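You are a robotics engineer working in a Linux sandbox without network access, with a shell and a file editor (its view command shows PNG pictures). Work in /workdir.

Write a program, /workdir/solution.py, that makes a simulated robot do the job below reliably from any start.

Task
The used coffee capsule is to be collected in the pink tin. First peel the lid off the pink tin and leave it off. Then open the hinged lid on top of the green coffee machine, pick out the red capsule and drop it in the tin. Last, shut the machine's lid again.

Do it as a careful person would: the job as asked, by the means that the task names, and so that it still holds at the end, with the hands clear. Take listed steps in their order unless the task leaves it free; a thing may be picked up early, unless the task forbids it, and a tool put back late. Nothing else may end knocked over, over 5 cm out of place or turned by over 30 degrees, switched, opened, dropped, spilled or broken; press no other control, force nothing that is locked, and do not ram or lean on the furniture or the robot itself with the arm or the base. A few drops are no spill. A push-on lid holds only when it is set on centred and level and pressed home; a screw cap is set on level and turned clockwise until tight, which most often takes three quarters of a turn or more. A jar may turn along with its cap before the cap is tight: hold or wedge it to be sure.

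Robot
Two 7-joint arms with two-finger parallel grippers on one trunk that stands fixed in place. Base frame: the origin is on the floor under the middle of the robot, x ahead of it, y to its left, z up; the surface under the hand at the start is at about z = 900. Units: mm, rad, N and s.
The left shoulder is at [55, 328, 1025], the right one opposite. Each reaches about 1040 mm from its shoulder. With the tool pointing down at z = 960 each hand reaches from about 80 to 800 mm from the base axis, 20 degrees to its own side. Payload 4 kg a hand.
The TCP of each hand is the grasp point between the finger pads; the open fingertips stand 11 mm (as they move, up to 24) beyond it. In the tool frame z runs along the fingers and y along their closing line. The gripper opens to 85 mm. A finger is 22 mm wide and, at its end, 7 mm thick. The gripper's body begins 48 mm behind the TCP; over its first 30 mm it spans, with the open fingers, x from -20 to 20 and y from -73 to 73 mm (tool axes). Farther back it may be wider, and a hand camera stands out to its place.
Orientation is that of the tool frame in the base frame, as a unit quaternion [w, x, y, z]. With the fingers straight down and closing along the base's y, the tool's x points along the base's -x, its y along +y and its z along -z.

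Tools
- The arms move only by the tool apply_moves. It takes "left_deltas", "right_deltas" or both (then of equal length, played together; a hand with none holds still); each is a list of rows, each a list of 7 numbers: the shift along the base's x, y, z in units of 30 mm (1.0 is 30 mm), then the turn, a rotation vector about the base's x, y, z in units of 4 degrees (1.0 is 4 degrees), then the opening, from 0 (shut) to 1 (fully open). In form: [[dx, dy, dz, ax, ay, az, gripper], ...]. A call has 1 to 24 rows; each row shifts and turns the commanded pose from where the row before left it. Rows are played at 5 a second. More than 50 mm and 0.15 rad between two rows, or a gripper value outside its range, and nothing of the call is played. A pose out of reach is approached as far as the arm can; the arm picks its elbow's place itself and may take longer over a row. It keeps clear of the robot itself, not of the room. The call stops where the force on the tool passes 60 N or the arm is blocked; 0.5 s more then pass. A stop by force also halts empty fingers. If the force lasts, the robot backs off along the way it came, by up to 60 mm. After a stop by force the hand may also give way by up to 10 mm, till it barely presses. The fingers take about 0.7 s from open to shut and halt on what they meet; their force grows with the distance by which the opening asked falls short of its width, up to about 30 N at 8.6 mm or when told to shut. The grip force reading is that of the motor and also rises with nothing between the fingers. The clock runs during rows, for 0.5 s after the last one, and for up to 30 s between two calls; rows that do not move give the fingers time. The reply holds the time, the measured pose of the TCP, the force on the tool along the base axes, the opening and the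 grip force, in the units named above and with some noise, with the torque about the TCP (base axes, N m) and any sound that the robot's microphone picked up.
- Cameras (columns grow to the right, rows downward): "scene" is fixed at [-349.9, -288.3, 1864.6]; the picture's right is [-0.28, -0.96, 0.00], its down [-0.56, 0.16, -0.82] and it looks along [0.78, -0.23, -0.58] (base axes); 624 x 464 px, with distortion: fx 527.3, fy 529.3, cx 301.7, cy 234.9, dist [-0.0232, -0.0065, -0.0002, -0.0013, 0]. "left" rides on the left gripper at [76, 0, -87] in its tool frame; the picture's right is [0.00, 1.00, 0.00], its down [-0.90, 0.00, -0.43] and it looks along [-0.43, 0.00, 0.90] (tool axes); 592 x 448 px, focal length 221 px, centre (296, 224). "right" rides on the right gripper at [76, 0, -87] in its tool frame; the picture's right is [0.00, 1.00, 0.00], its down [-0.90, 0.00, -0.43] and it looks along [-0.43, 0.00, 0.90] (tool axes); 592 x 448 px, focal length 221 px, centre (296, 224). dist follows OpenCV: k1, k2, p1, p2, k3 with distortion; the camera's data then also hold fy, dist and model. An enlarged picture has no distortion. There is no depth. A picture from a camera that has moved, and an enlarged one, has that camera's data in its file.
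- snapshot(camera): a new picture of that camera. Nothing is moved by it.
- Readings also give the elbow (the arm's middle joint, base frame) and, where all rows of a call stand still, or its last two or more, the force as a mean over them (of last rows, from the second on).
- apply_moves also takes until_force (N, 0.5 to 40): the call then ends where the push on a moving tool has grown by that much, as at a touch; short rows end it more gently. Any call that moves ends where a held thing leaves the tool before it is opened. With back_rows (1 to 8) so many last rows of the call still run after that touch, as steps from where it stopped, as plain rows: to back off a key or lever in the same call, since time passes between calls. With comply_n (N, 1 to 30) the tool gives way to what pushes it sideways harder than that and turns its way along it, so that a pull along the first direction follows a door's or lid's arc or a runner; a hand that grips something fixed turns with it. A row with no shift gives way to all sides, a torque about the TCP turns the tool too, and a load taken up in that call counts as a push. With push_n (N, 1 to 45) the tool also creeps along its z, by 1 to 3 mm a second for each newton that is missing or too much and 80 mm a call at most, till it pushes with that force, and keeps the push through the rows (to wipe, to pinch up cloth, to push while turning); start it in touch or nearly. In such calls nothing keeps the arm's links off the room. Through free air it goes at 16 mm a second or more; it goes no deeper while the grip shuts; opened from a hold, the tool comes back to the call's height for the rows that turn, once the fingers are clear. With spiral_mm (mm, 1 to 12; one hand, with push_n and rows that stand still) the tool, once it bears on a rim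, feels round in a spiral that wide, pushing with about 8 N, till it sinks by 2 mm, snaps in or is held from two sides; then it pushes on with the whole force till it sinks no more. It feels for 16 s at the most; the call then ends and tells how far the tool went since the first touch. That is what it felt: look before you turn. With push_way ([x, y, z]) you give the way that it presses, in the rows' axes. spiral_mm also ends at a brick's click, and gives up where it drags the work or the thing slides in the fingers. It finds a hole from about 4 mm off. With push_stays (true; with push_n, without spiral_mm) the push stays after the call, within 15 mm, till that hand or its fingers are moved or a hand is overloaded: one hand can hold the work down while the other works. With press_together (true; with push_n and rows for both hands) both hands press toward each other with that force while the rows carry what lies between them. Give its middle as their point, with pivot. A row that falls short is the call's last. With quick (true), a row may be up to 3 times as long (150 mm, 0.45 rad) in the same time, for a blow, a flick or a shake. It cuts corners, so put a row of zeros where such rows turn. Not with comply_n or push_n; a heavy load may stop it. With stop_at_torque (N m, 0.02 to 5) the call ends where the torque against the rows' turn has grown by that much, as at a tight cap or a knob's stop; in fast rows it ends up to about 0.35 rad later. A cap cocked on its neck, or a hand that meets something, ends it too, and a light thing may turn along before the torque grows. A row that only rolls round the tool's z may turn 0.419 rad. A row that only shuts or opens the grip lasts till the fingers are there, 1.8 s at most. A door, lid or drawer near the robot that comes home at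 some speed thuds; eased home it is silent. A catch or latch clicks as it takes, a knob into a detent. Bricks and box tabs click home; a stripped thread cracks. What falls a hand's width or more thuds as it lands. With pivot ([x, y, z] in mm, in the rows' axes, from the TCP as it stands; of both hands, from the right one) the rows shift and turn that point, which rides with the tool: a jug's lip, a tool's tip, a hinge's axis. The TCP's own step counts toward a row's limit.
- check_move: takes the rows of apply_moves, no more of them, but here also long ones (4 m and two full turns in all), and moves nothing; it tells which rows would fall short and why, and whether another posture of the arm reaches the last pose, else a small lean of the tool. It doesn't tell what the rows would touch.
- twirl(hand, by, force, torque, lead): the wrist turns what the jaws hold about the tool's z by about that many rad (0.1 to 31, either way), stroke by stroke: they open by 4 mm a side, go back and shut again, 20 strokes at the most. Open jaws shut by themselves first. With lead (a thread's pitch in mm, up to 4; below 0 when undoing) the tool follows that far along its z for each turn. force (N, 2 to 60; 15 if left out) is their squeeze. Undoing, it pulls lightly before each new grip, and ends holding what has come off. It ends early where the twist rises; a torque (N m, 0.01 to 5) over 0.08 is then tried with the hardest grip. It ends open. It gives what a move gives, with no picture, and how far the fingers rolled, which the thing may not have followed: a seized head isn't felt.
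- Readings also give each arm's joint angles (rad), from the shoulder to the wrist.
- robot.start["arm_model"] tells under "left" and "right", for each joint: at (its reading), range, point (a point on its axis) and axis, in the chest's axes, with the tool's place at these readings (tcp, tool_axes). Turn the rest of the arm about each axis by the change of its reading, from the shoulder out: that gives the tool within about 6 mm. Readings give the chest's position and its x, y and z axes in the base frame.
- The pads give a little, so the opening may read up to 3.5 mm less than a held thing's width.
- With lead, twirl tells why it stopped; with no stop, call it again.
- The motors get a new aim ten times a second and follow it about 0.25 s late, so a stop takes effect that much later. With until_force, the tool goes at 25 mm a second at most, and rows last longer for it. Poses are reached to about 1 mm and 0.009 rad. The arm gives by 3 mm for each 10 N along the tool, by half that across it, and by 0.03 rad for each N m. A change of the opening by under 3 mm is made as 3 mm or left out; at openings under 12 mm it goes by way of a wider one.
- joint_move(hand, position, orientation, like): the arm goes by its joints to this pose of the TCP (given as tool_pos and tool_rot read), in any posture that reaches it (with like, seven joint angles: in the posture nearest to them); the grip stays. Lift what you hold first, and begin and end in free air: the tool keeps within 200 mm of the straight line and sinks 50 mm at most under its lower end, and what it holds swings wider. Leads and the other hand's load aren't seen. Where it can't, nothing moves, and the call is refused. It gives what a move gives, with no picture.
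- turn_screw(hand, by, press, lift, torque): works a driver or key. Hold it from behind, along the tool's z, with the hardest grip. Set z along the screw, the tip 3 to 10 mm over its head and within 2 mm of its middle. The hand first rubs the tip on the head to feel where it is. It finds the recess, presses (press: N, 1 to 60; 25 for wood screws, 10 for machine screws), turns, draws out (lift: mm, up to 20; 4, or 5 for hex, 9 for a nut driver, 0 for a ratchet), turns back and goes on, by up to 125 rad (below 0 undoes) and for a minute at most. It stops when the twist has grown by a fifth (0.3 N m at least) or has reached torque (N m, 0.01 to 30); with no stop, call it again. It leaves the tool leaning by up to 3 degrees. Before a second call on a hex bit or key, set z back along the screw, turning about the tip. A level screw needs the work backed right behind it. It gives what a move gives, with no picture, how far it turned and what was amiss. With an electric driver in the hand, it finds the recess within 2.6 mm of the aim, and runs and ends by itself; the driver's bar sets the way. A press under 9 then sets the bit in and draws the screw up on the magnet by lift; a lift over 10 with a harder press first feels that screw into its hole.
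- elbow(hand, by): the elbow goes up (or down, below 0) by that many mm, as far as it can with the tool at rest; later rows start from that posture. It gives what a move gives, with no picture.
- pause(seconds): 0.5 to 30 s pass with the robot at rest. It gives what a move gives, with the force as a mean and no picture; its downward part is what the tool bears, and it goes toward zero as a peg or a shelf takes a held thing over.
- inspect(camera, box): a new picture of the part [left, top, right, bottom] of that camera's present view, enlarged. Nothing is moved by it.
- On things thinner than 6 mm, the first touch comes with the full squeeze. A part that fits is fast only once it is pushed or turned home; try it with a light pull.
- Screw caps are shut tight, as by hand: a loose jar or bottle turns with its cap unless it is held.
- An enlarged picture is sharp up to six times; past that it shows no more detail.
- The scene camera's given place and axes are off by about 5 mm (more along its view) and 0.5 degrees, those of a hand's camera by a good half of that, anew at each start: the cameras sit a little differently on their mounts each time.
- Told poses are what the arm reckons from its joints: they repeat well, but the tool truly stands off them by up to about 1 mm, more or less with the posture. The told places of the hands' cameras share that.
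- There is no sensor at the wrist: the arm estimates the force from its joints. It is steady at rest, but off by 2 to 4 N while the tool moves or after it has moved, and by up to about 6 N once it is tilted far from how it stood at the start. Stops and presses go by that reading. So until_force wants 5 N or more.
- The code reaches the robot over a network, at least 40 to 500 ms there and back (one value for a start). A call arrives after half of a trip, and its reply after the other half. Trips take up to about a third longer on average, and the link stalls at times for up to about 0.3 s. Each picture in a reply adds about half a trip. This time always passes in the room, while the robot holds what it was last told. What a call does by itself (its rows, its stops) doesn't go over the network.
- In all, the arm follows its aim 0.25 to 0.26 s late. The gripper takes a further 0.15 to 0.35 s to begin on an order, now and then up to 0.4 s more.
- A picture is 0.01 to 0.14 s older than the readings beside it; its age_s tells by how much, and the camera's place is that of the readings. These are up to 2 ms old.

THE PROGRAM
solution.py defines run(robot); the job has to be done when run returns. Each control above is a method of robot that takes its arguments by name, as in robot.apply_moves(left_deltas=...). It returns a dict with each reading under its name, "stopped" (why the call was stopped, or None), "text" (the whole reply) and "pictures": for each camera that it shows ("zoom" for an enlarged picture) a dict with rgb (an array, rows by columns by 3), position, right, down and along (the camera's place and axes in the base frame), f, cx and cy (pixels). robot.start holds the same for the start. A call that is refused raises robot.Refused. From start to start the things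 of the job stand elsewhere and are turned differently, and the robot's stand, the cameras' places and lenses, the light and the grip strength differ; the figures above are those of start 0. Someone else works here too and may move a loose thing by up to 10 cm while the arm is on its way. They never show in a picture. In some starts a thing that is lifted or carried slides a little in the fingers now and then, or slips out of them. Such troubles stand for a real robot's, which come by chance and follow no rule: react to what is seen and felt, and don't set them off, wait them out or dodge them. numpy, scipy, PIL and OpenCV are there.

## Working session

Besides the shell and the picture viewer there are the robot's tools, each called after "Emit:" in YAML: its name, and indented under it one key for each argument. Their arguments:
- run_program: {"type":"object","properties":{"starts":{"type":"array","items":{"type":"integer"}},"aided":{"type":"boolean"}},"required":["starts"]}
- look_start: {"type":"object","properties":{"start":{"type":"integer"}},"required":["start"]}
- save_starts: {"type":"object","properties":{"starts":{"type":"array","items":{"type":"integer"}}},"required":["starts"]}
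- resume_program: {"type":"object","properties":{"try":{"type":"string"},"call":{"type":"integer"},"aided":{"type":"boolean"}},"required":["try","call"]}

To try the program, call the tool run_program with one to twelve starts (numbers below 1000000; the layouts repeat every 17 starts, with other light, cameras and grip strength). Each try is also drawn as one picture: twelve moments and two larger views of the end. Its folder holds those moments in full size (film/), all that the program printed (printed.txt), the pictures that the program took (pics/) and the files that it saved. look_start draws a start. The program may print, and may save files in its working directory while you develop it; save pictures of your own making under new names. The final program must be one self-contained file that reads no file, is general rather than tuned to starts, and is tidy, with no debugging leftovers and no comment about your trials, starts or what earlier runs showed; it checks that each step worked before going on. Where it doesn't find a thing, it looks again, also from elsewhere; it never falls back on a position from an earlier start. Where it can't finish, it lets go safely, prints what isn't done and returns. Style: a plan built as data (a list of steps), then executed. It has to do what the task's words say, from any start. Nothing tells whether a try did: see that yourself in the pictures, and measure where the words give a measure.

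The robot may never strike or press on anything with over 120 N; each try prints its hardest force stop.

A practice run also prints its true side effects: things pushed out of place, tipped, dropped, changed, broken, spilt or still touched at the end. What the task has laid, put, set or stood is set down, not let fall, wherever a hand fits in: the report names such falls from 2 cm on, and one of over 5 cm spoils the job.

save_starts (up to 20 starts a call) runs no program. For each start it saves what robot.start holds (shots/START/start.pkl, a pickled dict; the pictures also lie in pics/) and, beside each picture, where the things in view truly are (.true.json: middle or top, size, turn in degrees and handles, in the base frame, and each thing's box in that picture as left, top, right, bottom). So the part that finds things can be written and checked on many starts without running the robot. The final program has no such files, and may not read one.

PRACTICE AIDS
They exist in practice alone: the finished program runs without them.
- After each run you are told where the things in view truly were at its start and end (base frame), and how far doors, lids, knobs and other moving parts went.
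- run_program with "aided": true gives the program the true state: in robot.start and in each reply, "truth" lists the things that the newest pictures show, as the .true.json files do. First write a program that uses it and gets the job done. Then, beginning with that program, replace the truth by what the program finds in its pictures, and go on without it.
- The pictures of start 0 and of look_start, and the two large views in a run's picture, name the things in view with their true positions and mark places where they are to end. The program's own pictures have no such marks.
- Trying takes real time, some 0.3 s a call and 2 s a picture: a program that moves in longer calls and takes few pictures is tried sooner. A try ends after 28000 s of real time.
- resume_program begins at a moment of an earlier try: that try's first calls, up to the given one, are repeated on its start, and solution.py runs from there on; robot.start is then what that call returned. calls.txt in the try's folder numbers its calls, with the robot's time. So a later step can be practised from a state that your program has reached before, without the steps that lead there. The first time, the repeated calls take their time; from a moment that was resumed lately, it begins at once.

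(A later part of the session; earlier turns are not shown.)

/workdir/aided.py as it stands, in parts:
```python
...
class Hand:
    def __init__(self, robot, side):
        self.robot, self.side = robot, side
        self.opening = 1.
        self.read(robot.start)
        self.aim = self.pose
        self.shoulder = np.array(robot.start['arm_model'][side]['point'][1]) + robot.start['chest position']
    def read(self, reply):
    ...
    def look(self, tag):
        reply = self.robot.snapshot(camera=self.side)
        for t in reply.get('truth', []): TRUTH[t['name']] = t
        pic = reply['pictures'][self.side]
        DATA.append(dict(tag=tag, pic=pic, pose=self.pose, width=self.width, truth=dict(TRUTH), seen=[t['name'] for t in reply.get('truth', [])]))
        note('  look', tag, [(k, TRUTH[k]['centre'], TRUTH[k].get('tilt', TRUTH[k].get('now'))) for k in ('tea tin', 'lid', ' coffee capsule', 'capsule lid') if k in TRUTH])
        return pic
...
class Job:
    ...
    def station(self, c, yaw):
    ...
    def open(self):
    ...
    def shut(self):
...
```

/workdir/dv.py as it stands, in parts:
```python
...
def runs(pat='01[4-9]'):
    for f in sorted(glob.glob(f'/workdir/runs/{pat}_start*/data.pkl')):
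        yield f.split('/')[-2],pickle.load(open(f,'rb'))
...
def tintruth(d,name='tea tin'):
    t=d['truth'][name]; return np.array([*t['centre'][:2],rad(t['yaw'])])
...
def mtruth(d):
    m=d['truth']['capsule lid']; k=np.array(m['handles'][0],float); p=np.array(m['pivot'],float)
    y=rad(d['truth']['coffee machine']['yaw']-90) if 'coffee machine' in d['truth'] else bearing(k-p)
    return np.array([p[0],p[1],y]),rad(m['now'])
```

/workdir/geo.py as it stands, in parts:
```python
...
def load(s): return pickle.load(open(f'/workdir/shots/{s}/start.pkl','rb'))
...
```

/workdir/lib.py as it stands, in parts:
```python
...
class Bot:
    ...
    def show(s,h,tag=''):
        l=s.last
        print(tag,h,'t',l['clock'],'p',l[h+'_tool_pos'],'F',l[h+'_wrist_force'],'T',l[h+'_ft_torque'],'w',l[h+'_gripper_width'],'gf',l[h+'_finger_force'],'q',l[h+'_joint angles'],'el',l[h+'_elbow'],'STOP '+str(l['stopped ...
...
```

```bash
cd /workdir && cat > core.py <<'E'
"""Collect the coffee machine's used capsule in the pink tin.

The right hand finds everything with its camera and does the work; the left hand holds the tin while
its lid is peeled off. Lengths are in mm, angles in rad and forces in N. The plan is at the end.
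"""
import itertools
from collections import Counter, namedtuple
from contextlib import suppress
from functools import cached_property

import cv2
import numpy as np
from scipy.ndimage import map_coordinates
from scipy.spatial.transform import Rotation

rad = np.radians
UP = np.array([0., 0., 1.])

WORKTOP = 900.
RIM = WORKTOP + 113        # height of the tin's rim
HOVER = RIM + 30           # an upright hand clears the tin here and still fits under a wall shelf
WIDE, AJAR = 85., 47.      # openings of the jaws

# What the jaws read when they hold each thing.
WIDTHS = {'lid': (78, 84), 'tin': (70, 77), 'knob': (19, 28), 'capsule': (15, 40)}

# The machine's own axes start on the worktop under the hinge of its lid (the flap); x points to its front.
HINGE = np.array([0., 0., 229.])
KNOB = np.array([143.5, 0., 203.])
SEAT = np.array([49., 0., 187.])
FLAP_OPEN = rad(92)


class Setback(Exception):
    """A step did not work."""


def require(condition, complaint):
    if not condition:
        raise Setback(complaint)


# ------------------------------------------------------------------------------------------ geometry

Pose = namedtuple('Pose', 'place axes')
Square = namedtuple('Square', 'place yaw')


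def heading(angle):
    return np.array([np.cos(angle), np.sin(angle), 0.])


def bearing(vector):
    return np.arctan2(vector[1], vector[0])


def wrap(angle, period=2 * np.pi):
    return (angle + period / 2) % period - period / 2


def rotation(vector):
    return Rotation.from_rotvec(vector).as_matrix()


def at_height(point, z):
    return np.array([point[0], point[1], z], float)


def distance(a, b):
    """Level distance."""
    return np.linalg.norm(a[..., :2] - b[..., :2], axis=-1)


def gap(point, a, b):
    """Level distance of a point from the line between a and b."""
    line = (b - a)[:2]
    share = np.clip((point - a)[:2] @ line / max(line @ line, 1e-6), 0, 1)
    return distance(a + share * (b - a), point)


def attitude(yaw, pitch=0.):
    """Tool axes: the fingers swung from straight down toward yaw by pitch, the camera on that side."""
    x = heading(yaw) * np.cos(pitch) + UP * np.sin(pitch)
    z = heading(yaw) * np.sin(pitch) - UP * np.cos(pitch)
    return np.stack([x, np.cross(z, x), z], 1)


def lattice(*spans):
    """All combinations of the given coordinates, one in each row."""
    return np.stack(np.meshgrid(*spans, indexing='ij'), -1).reshape(-1, len(spans)).astype(float)


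def level_grid(centre, reach, step, z):
    span = np.arange(-reach, reach + step / 2, step)
    return lattice(centre[0] + span, centre[1] + span, [z]).reshape(len(span), len(span), 3)


# ------------------------------------------------------------------------------------------ pictures

def gripper_parts(width):
    """Convex parts of the gripper in tool axes."""
    y = width / 2
    tip = np.interp(width, (0, 35, 60, 77, 85), (25, 24, 20, 15, 12))
    pad = lattice((-12, 12), (y - 1, y + 9), (tip, tip - 40))
    link = np.vstack([lattice((-15, 15), (y - 2, y + 20), [tip - 38]), lattice((-20, 20), (6, 50 + y / 2), [-78])])
    palm = lattice((-38, 38), (-40, 40), (-63, -80))
    return [pad, link, pad * [1, -1, 1], link * [1, -1, 1], palm]


class View:
    """A picture from the hand's camera, with the geometry to measure in it."""

    def __init__(self, picture, pose, width, offset):
        self.picture, self.pose, self.width = picture, pose, width
        self.eye = picture['position'] + pose.axes @ offset
        self.axes = np.array([picture['right'], picture['down'], picture['along']])
        self.focal, self.centre = picture['f'], np.array([picture['cx'], picture['cy']])
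        self.rgb = picture['rgb'].astype(np.float32)
        self.log = np.log(cv2.GaussianBlur(self.rgb, (0, 0), .7) + 8)
        self.seen = 1 - self.silhouette(part @ pose.axes.T + pose.place for part in gripper_parts(width))

    @cached_property
    def tint(self):
        """Log red, green and blue against the prevailing colour, which takes out the light's cast."""
        return np.moveaxis(self.log - np.median(self.log[::4, ::4][self.seen[::4, ::4] > 0], 0), 2, 0)

    def project(self, points):
        local = (points - self.eye) @ self.axes.T
        return local[..., :2] / np.maximum(local[..., 2:], 5) * self.focal + self.centre

    def on_level(self, pixel, z):
        ray = np.append((pixel - self.centre) / self.focal, 1) @ self.axes
        return self.eye + ray * (z - self.eye[2]) / ray[2]

    def silhouette(self, solids):
        mask = np.zeros(self.rgb.shape[:2], np.uint8)
        for solid in solids:
            cv2.fillConvexPoly(mask, cv2.convexHull(np.int32(np.round(self.project(solid) * 8))), 1, shift=3)
        return mask

    def sample(self, image, points):
        """What an image of this view holds at a 2-D array of points in the room."""
        return cv2.remap(np.float32(image), np.float32(self.project(points)), None, cv2.INTER_LINEAR)


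def ramp(x, low, high):
    return np.clip((x - low) / (high - low), 0, 1)


def smooth(image, sigma):
    return cv2.GaussianBlur(np.float32(image), (0, 0), sigma)


def pink(view):
    r, g, b = view.tint
    return ramp((r + b) / 2 - g, .08, .2) * ramp(b - g, .08, .2) * ramp(r - g, 1.2, .9)


def steel(view):
    r, g, _ = view.tint
    return ramp(g, -.15, -.45) * ramp(r - g, .15, 0)


def green(view):
    r, g, b = view.tint
    return ramp(.85 * g - r, .08, .2) * ramp(g - (r + b) / 2, .02, .09) * ramp(g, .25, 0)


def red(view):
    r, g, b = np.moveaxis(view.log, 2, 0)
    return ramp(r - np.maximum(g, b), .8, 1.2)


def camera_offset(views):
    """How far the camera sits from its told place (tool axes), by where the open fingers' edges show."""
    y = views[0].width / 2
    edges = [((11, y + 6.2, 8.9), (11, y + 1.2, 8.9), 5), ((8.5, y, 11), (-8.5, y, 11), 10),
             ((-11, y, 7.5), (-11, y, -20), 14), ((11, y + 6.6, 0), (11, y + 6.6, 8), 4)]
    lines = [(np.linspace(*edge) * [1, side, 1], side) for edge in edges for side in (1, -1)]
    points = np.vstack([line for line, _ in lines])
    along = np.vstack([side * np.gradient(line, axis=0) for line, side in lines])
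    grey = np.median([np.sqrt(view.rgb.mean(2) + 4) for view in views], 0)

    def pixels(local):
        return views[0].project(local @ views[0].pose.axes.T + views[0].pose.place)

    def brightness(uv):
        return map_coordinates(grey, [uv[..., 1], uv[..., 0]], order=1, mode='nearest')

    tangent = pixels(points + along) - pixels(points)
    outward = tangent[:, ::-1] * [1, -1] / np.linalg.norm(tangent, axis=1, keepdims=True)
    offset = np.zeros(3)
    for step, count, blur in ((1, 11, 1.8), (.3, 4, 1), (.1, 4, .8)):
        offsets = offset + lattice(*[np.arange(-count, count + 1) * step] * 3)
        uv = pixels(points - offsets[:, None])
        contrast = np.tanh((brightness(uv - outward * blur) - brightness(uv + outward * blur)) / 2.5).mean(1)
        offset = offsets[contrast.argmax()]
    require(contrast.max() > .35, 'the fingers do not show clearly enough to place the camera')
    return offset


def overlay(views, tone, grid):
    """Mean of a tone over the views that show each point of the grid."""
    seen = np.array([view.sample(view.seen, grid) for view in views])
    tones = np.array([view.sample(tone(view), grid) for view in views])
    return (tones * seen).sum(0) / np.maximum(seen.sum(0), min(len(views), 1.5))


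def peaks(heat, places, floor, apart, count=3):
    """The best places by their heat, some way apart from each other."""
    heat, places, found = heat.ravel().copy(), places.reshape(heat.size, -1), []
    while len(found) < count and heat.max() > floor:
        found.append(places[heat.argmax()])
        heat[distance(places, found[-1]) < apart] = floor
    return found


def red_patch(view, centre, reach):
    """How red, from 0 to 1, the reddest capsule-sized patch within reach of a point is."""
    grid = level_grid(centre, reach + 10, 2, centre[2])
    return cv2.blur(view.sample(red(view), grid), (11, 11))[distance(grid, centre) <= reach].max()


# ------------------------------------------------------------------------------------------- the tin

# The tin's top as seen from above: half its width, its corner radius, how far down the sides that face
# the camera add to its outline, its tone and the least share of it that has this tone.
Outline = namedtuple('Outline', 'half corner skirt tone fill')
LID = Outline(38.2, 15., 14., pink, .6)
MOUTH = Outline(35.3, 12., 0., steel, .25)


def rounded_square(half, corner):
    """Points on the outline of a square with round corners, and their normals."""
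    run = np.linspace(-1, 1, 8) * (half - corner)
    normals = np.array([heading(angle) for angle in rad([0] * 8 + [25, 65])])
    points = np.array([(half - corner, y, 0) for y in [*run, run[-1], run[-1]]]) + corner * normals
    quarters = [rotation(UP * k * np.pi / 2).T for k in range(4)]
    return np.vstack([points @ q for q in quarters]), np.vstack([normals @ q for q in quarters])


def outline_contrast(view, outline, guesses, blur):
    """How well each guess (x, y, yaw, extra half width) lies on edges in the picture."""
    points, normals = rounded_square(outline.half, outline.corner)
    turns = rotation(guesses[:, 2:3] * UP).transpose(0, 2, 1)
    normals = normals @ turns
    points = points @ turns + guesses[:, None, :3] * [1, 1, 0] + UP * RIM + normals * guesses[:, None, 3:]
    facing = ((view.eye - points) * normals).sum(2, keepdims=True) > 0
    points = points - UP * outline.skirt * facing
    step = view.sample(view.log, points + normals * blur) - view.sample(view.log, points - normals * blur)
    light = step.mean(2)
    strength = np.sqrt(light ** 2 + 4 * ((step - light[..., None]) ** 2).sum(2))
    seen = view.sample(view.seen, points + normals * blur)
    return (np.tanh(strength / .5) * seen + .3 * (1 - seen)).mean(1)


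def refine_square(view, outline, guess):
    for step, blur in ((2.5, 3), (.8, 1.5), (.25, 1)):
        span = np.arange(-3, 4) * step
        guesses = guess + lattice(span, span, span / 45, span[1:-1] if step < 1 else [0])
        guess = guesses[outline_contrast(view, outline, guesses, blur).argmax()]
    return outline_contrast(view, outline, guess[None], 2.5)[0], guess


def find_square(view, outline, expected, reach):
    """The tin's top within reach of where it is expected, or None."""
    grid = level_grid(expected.place, reach + 30, 4, RIM)
    fill = cv2.blur(view.sample(outline.tone(view) * view.seen, grid), (15, 15))
    places = grid[(fill > outline.fill) & (distance(grid, expected.place) < reach)][:, :2]
    if not len(places):
        return None
    guesses = np.array([np.c_[places, np.tile([yaw, 0], (len(places), 1))] for yaw in rad(np.arange(0, 90, 9))])
    scores = np.array([outline_contrast(view, outline, batch, 3.5) for batch in guesses])
    contrast, best = max((refine_square(view, outline, guess) for guess in peaks(scores, guesses, 0, 15)),
                         key=lambda fit: fit[0])
    if contrast < .68:
        return None
    return Square(at_height(best, WORKTOP), expected.yaw + wrap(best[2] - expected.yaw, np.pi / 2))


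def pink_tops(views, centre):
    """Places where something pink, of the tin's size and height, lines up between the views."""
    grid = level_grid(centre, 800, 5, RIM)
    tone = overlay(views, pink, grid)
    return peaks(cv2.blur(tone, (14, 14)) - cv2.blur(tone, (30, 30)), grid, .15, 90)


class Worktop:
    """Map of the bare worktop: its grain lines up between views only where nothing stands on it."""

    REACH, STEP = 750, 3

    def __init__(self, views, centre, tin):
        self.grid = level_grid(centre, self.REACH, self.STEP, WORKTOP)
        hull = np.array([tin + 58 * heading(a) + UP * z for a in rad(np.arange(0, 360, 30)) for z in (0, 116)])
        layers, behind_tin = [], False
        for view in views:
            colour, hidden = view.sample(view.log, self.grid), view.silhouette([hull])
            grain = np.tanh((smooth(colour.mean(2), .8) - smooth(colour.mean(2), 3)) / .03)
            seen = cv2.erode(view.sample(view.seen * (1 - hidden), self.grid), np.ones((7, 7))) > .99
            layers.append((grain, seen, colour[..., 2] - colour[..., 0]))
            behind_tin = behind_tin | (view.sample(view.seen * hidden, self.grid) > 0)
        matches, blueness, shown = 0, 0, False
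        for (a, seen_a, blue_a), (b, seen_b, blue_b) in itertools.combinations(layers, 2):
            both = seen_a & seen_b
            power = np.sqrt(smooth(a * a * both, 5) * smooth(b * b * both, 5) + 1e-4)
            match = both & (smooth(a * b * both, 5) > .6 * power)
            matches, blueness, shown = matches + match, blueness + match * (blue_a + blue_b) / 2, shown | both
        flat, blueness = matches > 0, blueness / np.maximum(matches, 1)
        # Saucers and a sink's rim are nearly flat too, but paler than the wood around them.
        pale = blueness - smooth(blueness, 20) / np.maximum(smooth(flat, 20), 1e-3) > .09
        bare = flat & ~(pale & (distance(self.grid, tin) > 130)) | behind_tin & ~shown
        bare = cv2.morphologyEx(np.uint8(bare), cv2.MORPH_CLOSE, np.ones((5, 5)))
        self.room = cv2.distanceTransform(bare, cv2.DIST_L2, 5) * self.STEP

    def clearance(self, places):
        """Distance to the nearest thing or edge."""
        cells = (np.atleast_2d(places) - self.grid[0, 0])[:, :2] / self.STEP
        return map_coordinates(self.room, cells.T, order=1)

    def free_places(self, clearance):
        return list(self.grid[::6, ::6][self.room[::6, ::6] > clearance])


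# --------------------------------------------------------------------------------------- the machine
# A machine's state is (x, y, the way its front faces, the angle of its flap).

def prism(back, front, half, nose, low, high):
    """Corners of an upright block with a round nose."""
    bend = rad(np.arange(-90, 91, 22.5))
    side = np.sign(bend) * (half - nose) + nose * np.sin(bend)
    plan = [(back, -half), *zip(front - nose + nose * np.cos(bend), side), (back, half)]
    return np.array([(x, y, z) for x, y in plan for z in (low, high)], float)


HOUSING = [prism(-97, 88, 54, 50, 0, 172), prism(-97, 0, 54, 2, 172, 227), prism(60, 116, 35, 18, 145, 172)]
FLAP = prism(0, 119, 54.5, 54, 175, 227)
BALL = KNOB + [(x, r * np.cos(a), r * np.sin(a)) for x, r in ((-10, 10.3), (-3, 12.8), (4, 10.3), (7.5, 4.5))
               for a in rad(np.arange(0, 360, 22.5))]


def on_machine(points, state):
    return np.asarray(points) @ rotation(UP * state[2]).T + at_height(state, WORKTOP)


def on_flap(points, state):
    return on_machine((points - HINGE) @ rotation([0, -state[3], 0]).T + HINGE, state)


def machine_solids(state):
    return [on_machine(block, state) for block in HOUSING] + [on_flap(FLAP, state)]


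def fit_machine(views, state, steps, free_flap=False):
    """Climb, in ever shorter steps, to the state whose outline covers the most green. Returns score and state."""
    layers = [(view, np.float32((2 * green(view) - 1) * view.seen)) for view in views]

    def score(guess, knob_weight):
        return sum(cv2.sumElems(evidence * view.silhouette(machine_solids(guess)))[0]
                   - knob_weight * evidence[view.silhouette([on_flap(BALL, guess)]) > 0].sum()
                   for view, evidence in layers)

    for step in steps:
        ahead, aside = heading(state[2])[:2], heading(state[2] + np.pi / 2)[:2]
        moves = [[*ahead, 0, 0], [*aside, 0, 0], [*-aside, 1 / KNOB[0], 0], [0, 0, .01, 0]] + [[0, 0, 0, .01]] * free_flap
        moves = step * np.vstack([moves, np.negative(moves)])
        knob_weight = 1 if step > 2 else 4
        top = score(state, knob_weight)
        while max(scores := [score(state + move, knob_weight) for move in moves]) > top:
            state, top = state + moves[np.argmax(scores)], max(scores)
    return top, state


def shows_machine(view, state):
    inside = view.silhouette(machine_solids(state)) * view.seen > 0
    return inside.sum() > 1500 and green(view)[inside].mean() > .65


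def spot_machine(view):
    """The rough state of the shut machine, from the large green patches of a view, or None."""
    _, _, stats, centres = cv2.connectedComponentsWithStats(np.uint8(cv2.blur(green(view) * view.seen, (9, 9)) > .6))
    fits = []
    for centre in centres[1:][stats[1:, cv2.CC_STAT_AREA] > 1500]:
        middle = view.on_level(centre, WORKTOP + 140)
        if (middle - view.eye) @ view.axes[2] > 0 and distance(middle, view.eye) < 1200:
            fits += [fit_machine([view], np.array([*middle[:2], bearing(view.eye - middle) + turn, 0]), (20, 10, 5))
                     for turn in rad(np.arange(-120, 121, 40))]
    state = max(fits, key=lambda fit: fit[0])[1] if fits else None
    return state if fits and shows_machine(view, state) else None


# ----------------------------------------------------------------------------------------- the hands

class Hand:
    """One arm with its jaws and its camera."""

    def __init__(self, robot, side):
        self.robot, self.side = robot, side
        self.shoulder = np.add(robot.start['arm_model'][side]['point'][1], robot.start['chest position'])
        self.opening, self.load, self.sounds, self.camera_offset = WIDE, None, '', np.zeros(3)
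        self.read(robot.start)
        self.aim = self.pose

    def read(self, reply):
        w, x, y, z = reply[f'{self.side}_tool_rot']
        self.pose = Pose(np.array(reply[f'{self.side}_tool_pos']), Rotation.from_quat([x, y, z, w]).as_matrix())
        self.width = reply[f'{self.side}_gripper_width']
        self.force = np.array(reply[f'{self.side}_wrist_force'])
        self.sounds += str(reply.get('heard') or '')
        return reply['stopped']

    def play(self, poses, step, turn, **options):
        """Run through the poses in straight lines, by so many mm and rad a row. Returns why it stopped early."""
        rows = []
        for pose in poses:
            shift, spin = pose.place - self.aim.place, Rotation.from_matrix(pose.axes @ self.aim.axes.T).as_rotvec()
            count = int(max(np.linalg.norm(shift) / step, np.linalg.norm(spin) / turn)) + 1
            row = [*(shift / 30 / count), *(np.degrees(spin) / 4 / count), self.opening / WIDE]
            rows += [[float(value) for value in row]] * count
            self.aim = pose
        for first in range(0, len(rows), 24):
            stopped = self.read(self.robot.apply_moves(**{f'{self.side}_deltas': rows[first:first + 24]}, **options))
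            if stopped:
                self.aim = self.pose
                return stopped
        return None

    def follow(self, poses, step=30, turn=.1):
        stopped = self.play(poses, step, turn)
        require(not stopped, stopped)
        require(np.linalg.norm(self.pose.place - self.aim.place) < 15, f'the {self.side} hand fell short of its aim')

    def go(self, place, axes=None, opening=None, **pace):
        self.opening = self.opening if opening is None else opening
        self.follow([Pose(place, self.aim.axes if axes is None else axes)], **pace)

    def shift(self, vector, **pace):
        self.go(self.aim.place + vector, **pace)

    def rise_to(self, z, **pace):
        self.go(at_height(self.aim.place, z), **pace)

    def feel_to(self, place, force=8, step=5):
        """Go to a place or until something is touched. Returns the distance left."""
        target = Pose(place, self.aim.axes)
        for _ in range(3):
            before = self.pose.place
            if not self.play([target], step, .1, until_force=force) or np.linalg.norm(self.pose.place - before) < 1.5:
                break
        return np.linalg.norm(self.pose.place - place)

    def lower_to(self, z, step=4):
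        return self.feel_to(at_height(self.aim.place, z), 6, step)

    def swing(self, place, axes, posture):
        x, y, z, w = Rotation.from_matrix(axes).as_quat().tolist()
        stopped = self.read(self.robot.joint_move(hand=self.side, position=place.tolist(), orientation=[w, x, y, z],
                                                  like=[float(angle) for angle in posture]))
        self.aim = self.pose if stopped else Pose(place, axes)
        require(not stopped, stopped)

    def around(self, turn, radius, z):
        """A place by its bearing and distance from the shoulder."""
        return at_height(self.shoulder + radius * heading(turn), z)

    def draw_in(self):
        """Come near the shoulder, where the hand is free to rise."""
        if distance(self.aim.place, self.shoulder) > 320:
            self.go(self.around(bearing(self.aim.place - self.shoulder), 290, self.aim.place[2]))

    def grip(self, thing):
        self.load = thing
        self.go(self.aim.place, opening=0)
        require(self.holds(thing), f'the {self.side} jaws read {self.width} mm on the {thing}')

    def holds(self, thing):
        low, high = WIDTHS[thing]
        return self.load == thing and low < self.width < high

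    def release(self, by=24):
        self.load = None
        self.go(self.aim.place, opening=min(WIDE, self.width + by))

    def look(self):
        return View(self.robot.snapshot(camera=self.side)['pictures'][self.side], self.pose, self.width, self.camera_offset)

    def calibrate(self, views):
        """Correct the camera's place by views taken with open jaws, and return them corrected."""
        self.camera_offset = self.camera_offset + camera_offset(views)
        return [View(view.picture, view.pose, view.width, self.camera_offset) for view in views]


# ------------------------------------------------------------------------------------------- the job

class Job:
    """What is known of the room, and the steps of the plan. A step that did not work raises Setback."""

    def __init__(self, robot):
        self.left, self.right = Hand(robot, 'left'), Hand(robot, 'right')
        self.machine = None
        self.worktop, self.sweeps = None, 0
        self.tin = None            # where the tin stands
        self.home = None           # where it stood when it was first taken
        self.lidded = True
        self.grip_side = 0.        # from the tin's yaw to the heading of the hands that hold it
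        self.station = None        # where the tin is to stand while its lid is peeled
        self.bad_stations = []
        self.left_way_out = []     # poses that lead the left hand back from the tin
        self.tin_glow = 0.         # how red the bottom of the empty tin looks
        self.capsule = None        # the pose in which to grip it
        self.collected = False

    # Looking around

    def find_machine(self):
        hand = self.right
        hand.draw_in()
        for turn in rad([-45, 10, -100, 60]):
            hand.swing(hand.around(turn, 430, WORKTOP + 310), attitude(turn, rad(60)), [turn, -.2, 0, 2, 0, .3, 0])
            self.machine = spot_machine(hand.look())
            if self.machine is not None:
                return
        raise Setback('no green machine is in view')

    def sweep(self):
        """Views of the worktop around the right shoulder; each sweep stands and reaches a little differently."""
        hand, views = self.right, []
        wider = min(self.sweeps, 3) * 12
        self.sweeps += 1
        hand.draw_in()
        for turn in rad(np.arange(-110 - wider, 16 + 2 * wider, 25)):
            hand.go(hand.around(turn, 310, WORKTOP + 290), attitude(turn, rad(20 + wider / 3)), WIDE, step=40, turn=.13)
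            views.append(hand.look())
        return hand.calibrate(views)

    def find_tin(self):
        views = self.sweep()
        for top in pink_tops(views, self.right.shoulder):
            guess = Square(at_height(top, WORKTOP), 0.)
            if distance(top, self.right.shoulder) < 700 and self.sight_tin(guess, [LID]):
                self.worktop = Worktop(views, self.right.shoulder, guess.place)
                return
        require(self.tin is not None, 'no pink tin is in view')

    def sight_tin(self, guess, outlines):
        """Look for the tin from above a guessed place. Returns the view if it was found."""
        hand = self.right
        turn = bearing(guess.place - hand.shoulder)
        hand.go(at_height(guess.place - 45 * heading(turn), RIM + 62), attitude(turn, rad(20)),
                None if hand.load else WIDE, step=25)
        view = hand.look()
        for outline in outlines:
            if found := find_square(view, outline, guess, 150):
                self.tin, self.lidded = found, outline is LID
                return view
        return None

    def locate_tin(self, outlines=(LID, MOUTH)):
        """See the tin where it was left; if it has been moved, look around and see it again in its new place."""
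        last = self.tin
        shifts = [np.zeros(3)] + [80 * heading(bearing(self.right.shoulder - last.place) + k * np.pi / 2) for k in range(4)]
        for shift in shifts:
            guess = Square(last.place + shift, last.yaw)
            view = self.sight_tin(guess, outlines)
            if view and distance(self.tin.place, guess.place) > 15:
                view = self.sight_tin(self.tin, outlines)
            if view:
                return view
        self.tin = last
        raise Setback('the tin is not near where it stood')

    def hover_over_tin(self, outline):
        self.right.go(at_height(self.tin.place, RIM + 23), attitude(self.tin.yaw + self.grip_side), WIDE)
        found = find_square(self.right.look(), outline, self.tin, 25)
        require(found, 'the tin is not under the hand as expected')
        self.tin, self.lidded = found, outline is LID

    # Peeling the tin

    def left_can_hold(self, place, turn):
        """Whether the left arm can lie toward the tin along this heading, clear of the right arm and the machine."""
        left, right = self.left.shoulder, self.right.shoulder
        for wrist in (place - 300 * heading(turn), place - 400 * heading(turn)):
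            if not (wrist[0] > right[0] + 100 and 350 < distance(wrist, left) < 675
                    and abs(wrap(turn - bearing(wrist - left))) < rad(75)
                    and min(gap(right, left, wrist), gap(right, wrist, place)) > 150
                    and gap(on_machine([120, 0, 0], self.machine), wrist, place) > 170):
                return False
        return not any(distance(place, bad) < 40 and abs(wrap(turn - bad_turn)) < rad(20)
                       for bad, bad_turn in self.bad_stations)

    def choose_station(self):
        """The least shift and twist of the tin after which both hands can take it."""
        start, options = self.tin.place, []
        room = min(55, self.worktop.clearance(start)[0] - 3)
        for place in [start] + self.worktop.free_places(72):
            if 190 < distance(place, self.right.shoulder) < 620 and self.worktop.clearance(np.linspace(start, place)).min() > room:
                options += [(distance(place, start) + 1.5 * abs(twist), place, rad(twist)) for twist in range(-45, 46, 15)]
        for _, place, twist in sorted(options, key=lambda option: option[0]):
            for side in np.arange(4) * np.pi / 2:
                if self.left_can_hold(place, self.tin.yaw + twist + side):
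                    self.station, self.grip_side = Square(place, self.tin.yaw + twist), side
                    return
        raise Setback('there is no place where both hands can hold the tin')

    def grip_tin(self, thing, z):
        """Straddle the tin from above. The jaws barely clear the lid, so a finger that lands on it is moved aside."""
        hand, axes = self.right, attitude(self.tin.yaw + self.grip_side)
        for aside in (0, 2.5, -2.5):
            hand.go(at_height(self.tin.place + aside * axes[:, 1], RIM + 23), axes)
            if hand.lower_to(z) < 3:
                hand.grip(thing)
                self.tin = Square(at_height(hand.aim.place, WORKTOP), self.tin.yaw)
                return
            hand.rise_to(RIM + 23)
        raise Setback('the fingers land on top of the tin')

    def carry_tin(self, target):
        """Move the held tin just clear of the worktop and set it down."""
        hand, z = self.right, self.right.aim.place[2]
        try:
            hand.shift(UP * 7, step=3)
            hand.go(at_height(target.place, z + 7), attitude(target.yaw + self.grip_side), step=15, turn=.06)
            hand.lower_to(z if self.lidded else z - 3)
        finally:
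            twist = wrap(bearing(hand.aim.axes[:, 0]) - self.grip_side - self.tin.yaw)
            self.tin = Square(at_height(hand.aim.place, WORKTOP), self.tin.yaw + twist)
        require(hand.holds(hand.load), 'the tin has slipped')

    def take_tin(self):
        self.choose_station()
        stays = self.station.place is self.tin.place and self.station.yaw == self.tin.yaw
        self.hover_over_tin(LID)
        self.grip_tin('lid', RIM)
        self.home = self.home or self.tin
        if not stays:
            self.carry_tin(self.station)

    def hold_tin(self):
        hand, turn = self.left, self.tin.yaw + self.grip_side
        axes = attitude(turn, rad(68))
        grip = at_height(self.tin.place - 15 * heading(turn), WORKTOP + 45)
        far, near = grip - 110 * axes[:, 2] + UP * 30, grip - 65 * axes[:, 2]
        self.bad_stations.append((self.tin.place, turn))
        hand.swing(far, axes, [-bearing(grip - hand.shoulder), .8, 0, 1.5, 0, -.4, 0])
        self.left_way_out = [Pose(near, axes), Pose(far, axes)]
        hand.go(near, opening=WIDE)
        require(hand.feel_to(grip, step=6) < 4, 'the left hand met something on its way to the tin')
        hand.grip('tin')
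        self.bad_stations.pop()

    def peel_lid(self):
        """Lever one side of the lid up about the opposite edge, then lift it off."""
        hand = self.right
        place, axes = hand.aim
        edge = at_height(place, RIM) - 40 * axes[:, 1]
        tilt = rotation(-axes[:, 0] * rad(5))
        hand.go(edge + tilt @ (place - edge), tilt @ axes, turn=.015)
        hand.go(at_height(place, HOVER), axes, step=4)
        require(hand.holds('lid') and abs(hand.force[2]) < 12, 'the lid has not come off')

    def resting_places(self):
        """Free places near the tin and the robot, off the left arm's line and off the tin's way home; best first."""
        tin, shoulder = self.tin.place, self.right.shoulder
        arm = tin - 400 * heading(self.tin.yaw + self.grip_side)
        places = np.array([place for place in self.worktop.free_places(62)
                           if gap(place, tin, arm) > 165 and gap(place, tin, self.home.place) > 150
                           and 220 < distance(place, shoulder) < 620
                           and distance(place, on_machine(KNOB, self.machine)) > 180])
        require(len(places), 'there is no free place on the worktop')
        cost = (distance(places, tin) + np.maximum(distance(places, shoulder) - 450, 0)
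                - 3 * np.minimum(self.worktop.clearance(places), 95))
        return peaks(-cost, places, -np.inf, 80)

    def lay_aside(self):
        """Set what the right hand holds down on the bare worktop."""
        hand = self.right
        for place in self.resting_places():
            hand.go(at_height(place, HOVER), attitude(bearing(hand.aim.axes[:, 0])), step=20)
            hand.rise_to(WORKTOP + 90, step=20)
            if hand.lower_to(WORKTOP + 10, step=5) < 30:
                hand.release()
                hand.shift(UP * 40, step=8)
                hand.rise_to(HOVER)
                return
            hand.rise_to(HOVER, step=20)
        raise Setback('something is in the way wherever the hand comes down')

    def is_displaced(self):
        return distance(self.tin.place, self.home.place) > 25 or abs(self.tin.yaw - self.home.yaw) > rad(18)

    def withdraw_left(self):
        hand = self.left
        if self.left_way_out:
            hand.release()
            hand.follow(self.left_way_out, step=12)
            self.left_way_out = []
            hand.swing(hand.around(rad(-10), 330, WORKTOP + 280), attitude(rad(-10), rad(20)), [.2, 0, 0, 1.6, 0, 1.2, 0])

    def put_tin_back(self):
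        self.carry_tin(self.home)
        self.right.release()
        self.right.rise_to(HOVER, step=8)

    def tin_redness(self):
        view = self.locate_tin([MOUTH])
        return red_patch(view, at_height(self.tin.place, WORKTOP + 15), 24)

    def see_tin_ready(self):
        self.tin_glow = self.tin_redness()

    # Working the machine

    def facing_machine(self, pitch):
        return attitude(self.machine[2] + np.pi, rad(pitch))

    def at_knob(self, angle, back=7):
        """The hand's pose on the knob, or farther back, with the flap at this angle."""
        axes = self.facing_machine(80)
        return Pose(on_flap(KNOB, [*self.machine[:3], angle]) - back * axes[:, 2], axes)

    def measure_machine(self):
        """The shut machine is measured from two sides. Of the open one, only clear changes are taken over."""
        hand, known = self.right, self.machine
        hand.go(on_machine([260, 0, 320], known), self.facing_machine(68), WIDE)
        high = hand.look()
        fits = [fit_machine([high], np.array([*known[:3], angle]), (16, 8, 4), True) for angle in (0, rad(45), FLAP_OPEN)]
        seen = max(fits, key=lambda fit: fit[0])[1]
        require(shows_machine(high, seen), 'the machine is not in view')
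        angle = known[3] if abs(seen[3] - known[3]) < rad(20) else seen[3]
        moved = distance(on_machine(SEAT, seen), on_machine(SEAT, known)) > 20
        self.machine = np.array([*(seen if moved or angle < rad(20) else known)[:3], angle])
        if angle < rad(20):
            hand.go(*self.at_knob(angle, 60))
            self.machine = fit_machine([high, hand.look()], self.machine, (8, 4, 2, 1, .5, .25))[1]

    def swing_flap(self, target):
        """Take the knob and lead it along its arc."""
        hand, start = self.right, self.machine[3]
        hand.go(*self.at_knob(start, 60), AJAR)
        hand.go(*self.at_knob(start, 30), step=15)
        require(hand.feel_to(self.at_knob(start).place) < 5, 'the hand met something before the knob')
        hand.grip('knob')
        try:
            hand.follow([self.at_knob(angle) for angle in np.linspace(start, target, int(abs(target - start) / rad(4)) + 2)[1:]])
        finally:
            knob = hand.pose.place + 7 * hand.pose.axes[:, 2] - on_machine(HINGE, self.machine)
            self.machine[3] = np.arctan2(knob[2], knob @ heading(self.machine[2])) - np.arctan2((KNOB - HINGE)[2], KNOB[0])
        require(hand.holds('knob'), 'the knob has slipped')

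    def leave_knob(self):
        self.right.release()
        self.right.shift(-70 * self.right.aim.axes[:, 2], step=15)

    def open_machine(self):
        self.swing_flap(FLAP_OPEN)
        self.leave_knob()

    def shut_machine(self):
        hand = self.right
        self.swing_flap(rad(8))
        hand.sounds = ''
        for force in (8, 20):
            if 'click' not in hand.sounds:
                hand.play([self.at_knob(rad(-4))], 2.5, .1, until_force=force)
        self.machine[3] = 0
        self.leave_knob()
        self.machine[3] = fit_machine([hand.look()], self.machine + [0, 0, 0, rad(5)], (8, 4, 2, 1, .5), True)[1][3]
        require(self.machine[3] < rad(7 if 'click' in hand.sounds else 3), "the machine's lid is still ajar")

    # Moving the capsule

    def find_capsule(self):
        hand = self.right
        hand.go(on_machine([180, 0, 300], self.machine), self.facing_machine(80), AJAR)
        hand.go(on_machine([150, 0, 212], self.machine), self.facing_machine(84))
        seat = on_machine(SEAT, self.machine)
        if red_patch(hand.look(), seat, 12) > .6:
            self.capsule = Pose(seat + 14 * heading(self.machine[2]), hand.aim.axes)
            return
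        self.see_capsule_in_tin()

    def pick_capsule(self):
        hand, (place, axes) = self.right, self.capsule
        require(hand.feel_to(place + UP * 17, step=12) < 8, 'the hand met something before the capsule')
        hand.lower_to(place[2] + 3, step=2)
        hand.shift(UP * .7)
        hand.grip('capsule')
        hand.shift(UP * 18, step=4)
        hand.shift(130 * heading(self.machine[2]), step=15)
        require(hand.holds('capsule'), 'the capsule has slipped')

    def drop_capsule(self):
        hand = self.right
        self.see_tin_ready()
        turn = bearing(self.tin.place - hand.shoulder)
        hand.go(at_height(self.tin.place + 4 * heading(turn), HOVER + 7), attitude(turn), step=15)
        require(hand.lower_to(RIM - 1, step=6) < 8, 'the hand met something over the tin')
        hand.release(12)
        hand.rise_to(HOVER + 7, step=10)

    def see_capsule_in_tin(self):
        self.collected = self.tin_redness() > min(.7, self.tin_glow + .3)
        require(self.collected, 'the capsule is not in the tin')

    def draw_back(self):
        self.right.go(on_machine([260, 0, 280], self.machine), self.facing_machine(68))

    # Letting go

    def back_off(self):
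        """Free the right hand; a tin or lid is set down first, the capsule is kept."""
        hand = self.right
        if hand.holds('lid') or hand.holds('tin'):
            hand.lower_to(WORKTOP + 10, step=5)
        if hand.load and not hand.holds('capsule'):
            hand.release()
        along = hand.aim.axes[:, 2]
        hand.shift(-along * (80 if along[2] > -.4 else max(0, (hand.aim.place[2] - HOVER) / along[2])), step=12)

    def put_capsule_down(self):
        if self.right.holds('capsule'):
            self.lay_aside()


# ------------------------------------------------------------------------------------------ the plan

# After a setback the plan goes on at the step named in redo. A step is left out unless its when() is true.
Step = namedtuple('Step', 'name action redo when', defaults=[lambda: True])
TRIES = 5


def make_plan(job):
    def lidded():
        return job.lidded

    def flap_down():
        return job.machine[3] < FLAP_OPEN - rad(12)

    def uncollected():
        return not job.collected

    def unheld():
        return not job.collected and not job.right.holds('capsule')

    find_machine, find_tin, look_at_tin = 'find the coffee machine', 'find the tin', 'look at the tin'
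    measure, find_capsule, review = 'measure the machine', 'find the capsule', 'look at the open machine'
    return [
        Step(find_machine, job.find_machine, find_machine),
        Step(find_tin, job.find_tin, find_tin),
        Step(look_at_tin, job.locate_tin, find_tin),
        Step('take the tin to where both hands reach it', job.take_tin, look_at_tin, lidded),
        Step('hold the tin with the left hand', job.hold_tin, look_at_tin, lidded),
        Step('peel the lid off the tin', job.peel_lid, look_at_tin, lidded),
        Step('lay the lid aside', job.lay_aside, look_at_tin, lidded),
        Step('see that the tin is open', lambda: job.hover_over_tin(MOUTH), look_at_tin),
        Step('take the tin over', lambda: job.grip_tin('tin', RIM - 7), look_at_tin, job.is_displaced),
        Step('draw the left hand back', job.withdraw_left, look_at_tin),
        Step('put the tin back', job.put_tin_back, look_at_tin, job.is_displaced),
        Step('see that the tin stands open', job.see_tin_ready, look_at_tin),
        Step(measure, job.measure_machine, measure),
        Step("open the machine's lid", job.open_machine, measure, flap_down),
        Step(find_capsule, job.find_capsule, measure, unheld),
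        Step('pick the capsule', job.pick_capsule, find_capsule, unheld),
        Step('drop the capsule in the tin', job.drop_capsule, find_capsule, uncollected),
        Step('see that the capsule is in the tin', job.see_capsule_in_tin, find_capsule, uncollected),
        Step(review, job.measure_machine, review),
        Step("shut the machine's lid", job.shut_machine, review),
        Step('draw the right hand back', job.draw_back, 'draw the right hand back'),
    ]


def run(robot):
    job = Job(robot)
    plan = make_plan(job)
    names = [step.name for step in plan]
    troubles = (Setback, robot.Refused)
    setbacks, at = Counter(), 0
    while at < len(plan):
        step = plan[at]
        try:
            if step.when():
                step.action()
            at += 1
        except troubles as trouble:
            print(f'Could not {step.name}: {trouble}')
            setbacks[at] += 1
            giving_up = setbacks[at] == TRIES
            for let_go in [job.back_off, job.withdraw_left] + [job.put_capsule_down] * giving_up:
                with suppress(*troubles):
                    let_go()
            if giving_up:
                print('Not done:', '; '.join(names[at:]))
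                return
            at = names.index(step.redo)
    print("Done: the capsule is in the open tin and the machine's lid is shut.")
E
cat > shim.py <<'E'


# ======== DEV SHIM
import pickle as _pk, time as _tm, traceback as _tb, builtins as _bi, sys as _sys
_L = open('log.txt', 'w'); _D = []; _T = {}; _S = {'step': '', 'clock': 0}
def _note(*a): _L.write(' '.join(map(str, a)) + '\n'); _L.flush()
def print(*a): _note('PRINT', *a); _bi.print(round(_S['clock']), *[str(x)[:260] for x in a])
_read, _look, _plan, _run = Hand.read, Hand.look, make_plan, run
def _truth(reply):
    for t in reply.get('truth', []) or []: _T[t['name']] = t
def _r(self, reply):
    s = _read(self, reply); _truth(reply); _S['clock'] = reply['clock']; _S['n'] = _S.get('n', -2) + 1
    _note(' ', _S['n'], self.side[0], reply['clock'], self.pose[0], 'F', self.force, 'w', self.width, 'q', np.array(reply[self.side + '_joint angles']), 'el', np.array(reply[self.side + '_elbow']).round(), (s or '')[:150], reply.get('heard') or '')
    return s
def _l(self):
    reply = self.robot.snapshot(camera=self.side); _truth(reply); _S['n'] += 1
    pic = reply['pictures'][self.side]
    _D.append(dict(tag=_S['step'], fn=_sys._getframe(1).f_code.co_name, pic=pic, pose=tuple(self.pose), width=self.width, offset=self.camera_offset, truth=dict(_T)))
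    _note('  look', len(_D) - 1, _D[-1]['fn'], [(k, _T[k]['centre'], _T[k].get('yaw', _T[k].get('now')), _T[k].get('tilt')) for k in ('tea tin', 'lid', ' coffee capsule', 'capsule lid') if k in _T])
    return View(pic, self.pose, self.width, self.camera_offset)
Hand.read, Hand.look = _r, _l
def make_plan(job):
    def wrapped(step):
        def act():
            _S['step'] = step.name; _note('STEP', step.name); t = _tm.process_time()
            try: _hook(job, step.name); return step.action()
            finally: _note('  cpu %.1f' % (_tm.process_time() - t), 'tin', job.tin and (job.tin.place[:2], round(np.degrees(job.tin.yaw), 1)), 'side', round(np.degrees(job.grip_side)), 'machine', job.machine is not None and (job.machine[:2], np.degrees(job.machine[2:])), 'glow', round(float(job.tin_glow), 2))
        return step._replace(action=act)
    return [wrapped(s) for s in _plan(job)]
def _hook(job, name): pass
def run(robot):
    np.set_printoptions(precision=1, suppress=True, linewidth=250)
    try: _run(robot)
    finally: _pk.dump(_D, open('data.pkl', 'wb'))
E
cat > t15.py <<'E'
import pickle,glob,time,numpy as np, core as c, dv
np.set_printoptions(precision=2,suppress=True,linewidth=200)
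class R:
    start=pickle.load(open('shots/0/start.pkl','rb'))
res={}
for n,D in dv.runs('01[56]'):
    mk=lambda d,o:c.View(d['pic'],c.Pose(*d['pose']),d['width'],o)
    V=[mk(d,np.zeros(3)) for d in D if d['tag']=='sweep']
    if not V: V=[mk(d,np.zeros(3)) for d in D if d['width']>84.5 and d['tag'] in('survey','overview','machine_high','tin_mid','lid_down','dropped','to_shut')]
    o=c.camera_offset(V)
    for d in D:
        if d['tag'] not in('tin_mid','tin_close','open_held','after_peel','open_mid','dropped','machine_high'): continue
        v=mk(d,o); t=dv.tintruth(d); near=c.Square(c.at_height(t if d['tag']!='machine_high' else v.pose[0],900),0)
        for name,ol in(('lid',c.LID),('mouth',c.MOUTH)):
            t0=time.time(); f=c.find_square(v,ol,near,25 if d['tag'] in('tin_close','open_held') else 150)
            res.setdefault((d['tag'],name),[]).append(([np.nan]*3 if f is None else dv.err(np.array([*f.place[:2],f.yaw]),t,v),time.time()-t0))
    if n>'016':
        J=c.Job(R); V=[mk(d,o) for d in D if d['tag']=='sweep']; t=dv.tintruth([d for d in D if d['tag']=='sweep'][-1]); t0=time.time()
        J.machine=c.spot_machine(mk(D[0],np.zeros(3))); t1=time.time(); tops=c.pink_tops(V,J.right.shoulder)
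        J.worktop=c.Worktop(V,J.right.shoulder,c.at_height(tops[0],900)); J.tin=J.home=c.Square(c.at_height(t,900),t[2]); t2=time.time()
        J.choose_station(); J.tin=J.station; t3=time.time(); P=J.resting_places()
        print(n[4:].ljust(8),(J.machine[:3]-dv.mtruth(D[0])[0]).round(1),len(tops),t[:2],'->',J.station.place[:2].round(),round(np.degrees(J.station.yaw-t[2])),round(np.degrees(J.station.yaw+J.grip_side))%360,'lid',P[0][:2].round(),J.worktop.clearance(P[0]).round(),len(P),np.diff([t0,t1,t2,t3,time.time()]).round(1))
for k,r in res.items():
    e=np.array([x[0] for x in r]); ok=~np.isnan(e[:,0]); print(k,len(r),'found',ok.sum(),*((e[ok].mean(0),e[ok].std(0),np.abs(e[ok]).max(0)) if ok.any() else ()),round(max(x[1] for x in r),1))
E
python t15.py
```

```text
start10  [ 4.3 -3.5 -6.3] 2 [ 396. -420.] -> [ 396. -420.] 15 249 lid [ 241. -485.] [126.] 3 [1.1 1.4 0.3 0.2]
start11  [ 1.8  6.3 -6.2] 2 [ 388. -465.] -> [ 388. -465.] 0 277 lid [ 223. -485.] [114.] 3 [0.9 1.2 0.1 0.1]
start12  [ 7.7  1.4 -6.3] 3 [ 412. -462.] -> [ 412. -462.] 0 268 lid [ 439. -629.] [96.] 3 [1.  1.2 0.1 0.1]
start13  [-7.8 -3.1 -6.2] 2 [ 123. -521.] -> [ 123. -521.] -15 241 lid [ 295. -557.] [111.] 3 [0.7 1.3 0.2 0.1]
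start14  [12.4  1.  -6.3] 3 [ 413. -470.] -> [ 413. -470.] -15 298 lid [ 259. -539.] [131.] 3 [1.  1.4 0.2 0.1]
start15  [18.1  0.8 -6.3] 3 [ 418. -453.] -> [ 418. -453.] 0 307 lid [ 331. -593.] [182.] 3 [1.  1.2 0.2 0.1]
start21  [-0.2 -2.6 -0. ] 3 [ -11. -721.] -> [ 115. -593.] -30 249 lid [ 241. -701.] [145.] 3 [1.4 1.3 0.3 0.1]
start6   [10.9  4.2 -6.3] 1 [ 406. -542.] -> [ 406. -542.] -30 296 lid [ 511. -377.] [157.] 3 [1.  1.3 0.1 0.1]
start7   [-2.5 -4.7 -6.2] 1 [ 409. -442.] -> [ 409. -442.] 0 269 lid [ 403. -611.] [99.] 3 [0.9 1.3 0.2 0.1]
start8   [-0.5 -1.1 -6.2] 3 [ 451. -428.] -> [ 451. -428.] 0 258 lid [ 421. -593.] [121.] 3 [0.9 1.4 0.1 0. ]
start9   [12.1 -1.1 -6.3] 3 [ 356. -520.] -> [ 356. -520.] 0 291 lid [ 493. -413.] [152.] 3 [1.  1.4 0.2 0.2]
('tin_mid', 'lid') 17 found 17 [ 0.5  -0.17 -0.17] [0.95 0.98 0.62] [3.3  2.45 1.62] 0.7
('tin_mid', 'mouth') 17 found 0 0.8
('tin_close', 'lid') 17 found 17 [ 0.51 -0.11 -0.01] [1.85 0.88 0.56] [3.73 1.48 1.33] 0.6
('tin_close', 'mouth') 17 found 0 0.0
('after_peel', 'lid') 16 found 0 0.5
('after_peel', 'mouth') 16 found 16 [-0.12  0.66 -0.08] [0.86 1.   1.22] [1.44 3.37 3.99] 0.9
('machine_high', 'lid') 16 found 0 0.4
('machine_high', 'mouth') 16 found 8 [ 212.87 -315.56   -1.81] [ 73.66 102.76  24.81] [354.21 468.94  40.45] 0.8
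('open_mid', 'lid') 16 found 0 0.6
('open_mid', 'mouth') 16 found 16 [-0.37  0.47  0.04] [1.51 1.31 0.86] [5.38 3.37 2.16] 0.9
('dropped', 'lid') 16 found 0 0.3
('dropped', 'mouth') 16 found 16 [ 0.09  0.32 -0.22] [0.75 1.2  0.49] [1.34 3.03 1.36] 1.0
('open_held', 'lid') 8 found 0 0.0
('open_held', 'mouth') 8 found 8 [-0.36  0.47  0.32] [0.48 1.01 0.86] [1.1  1.73 1.49] 0.7
```

```bash
cd /workdir && cat core.py shim.py > solution.py
```

```text
(no output)
```

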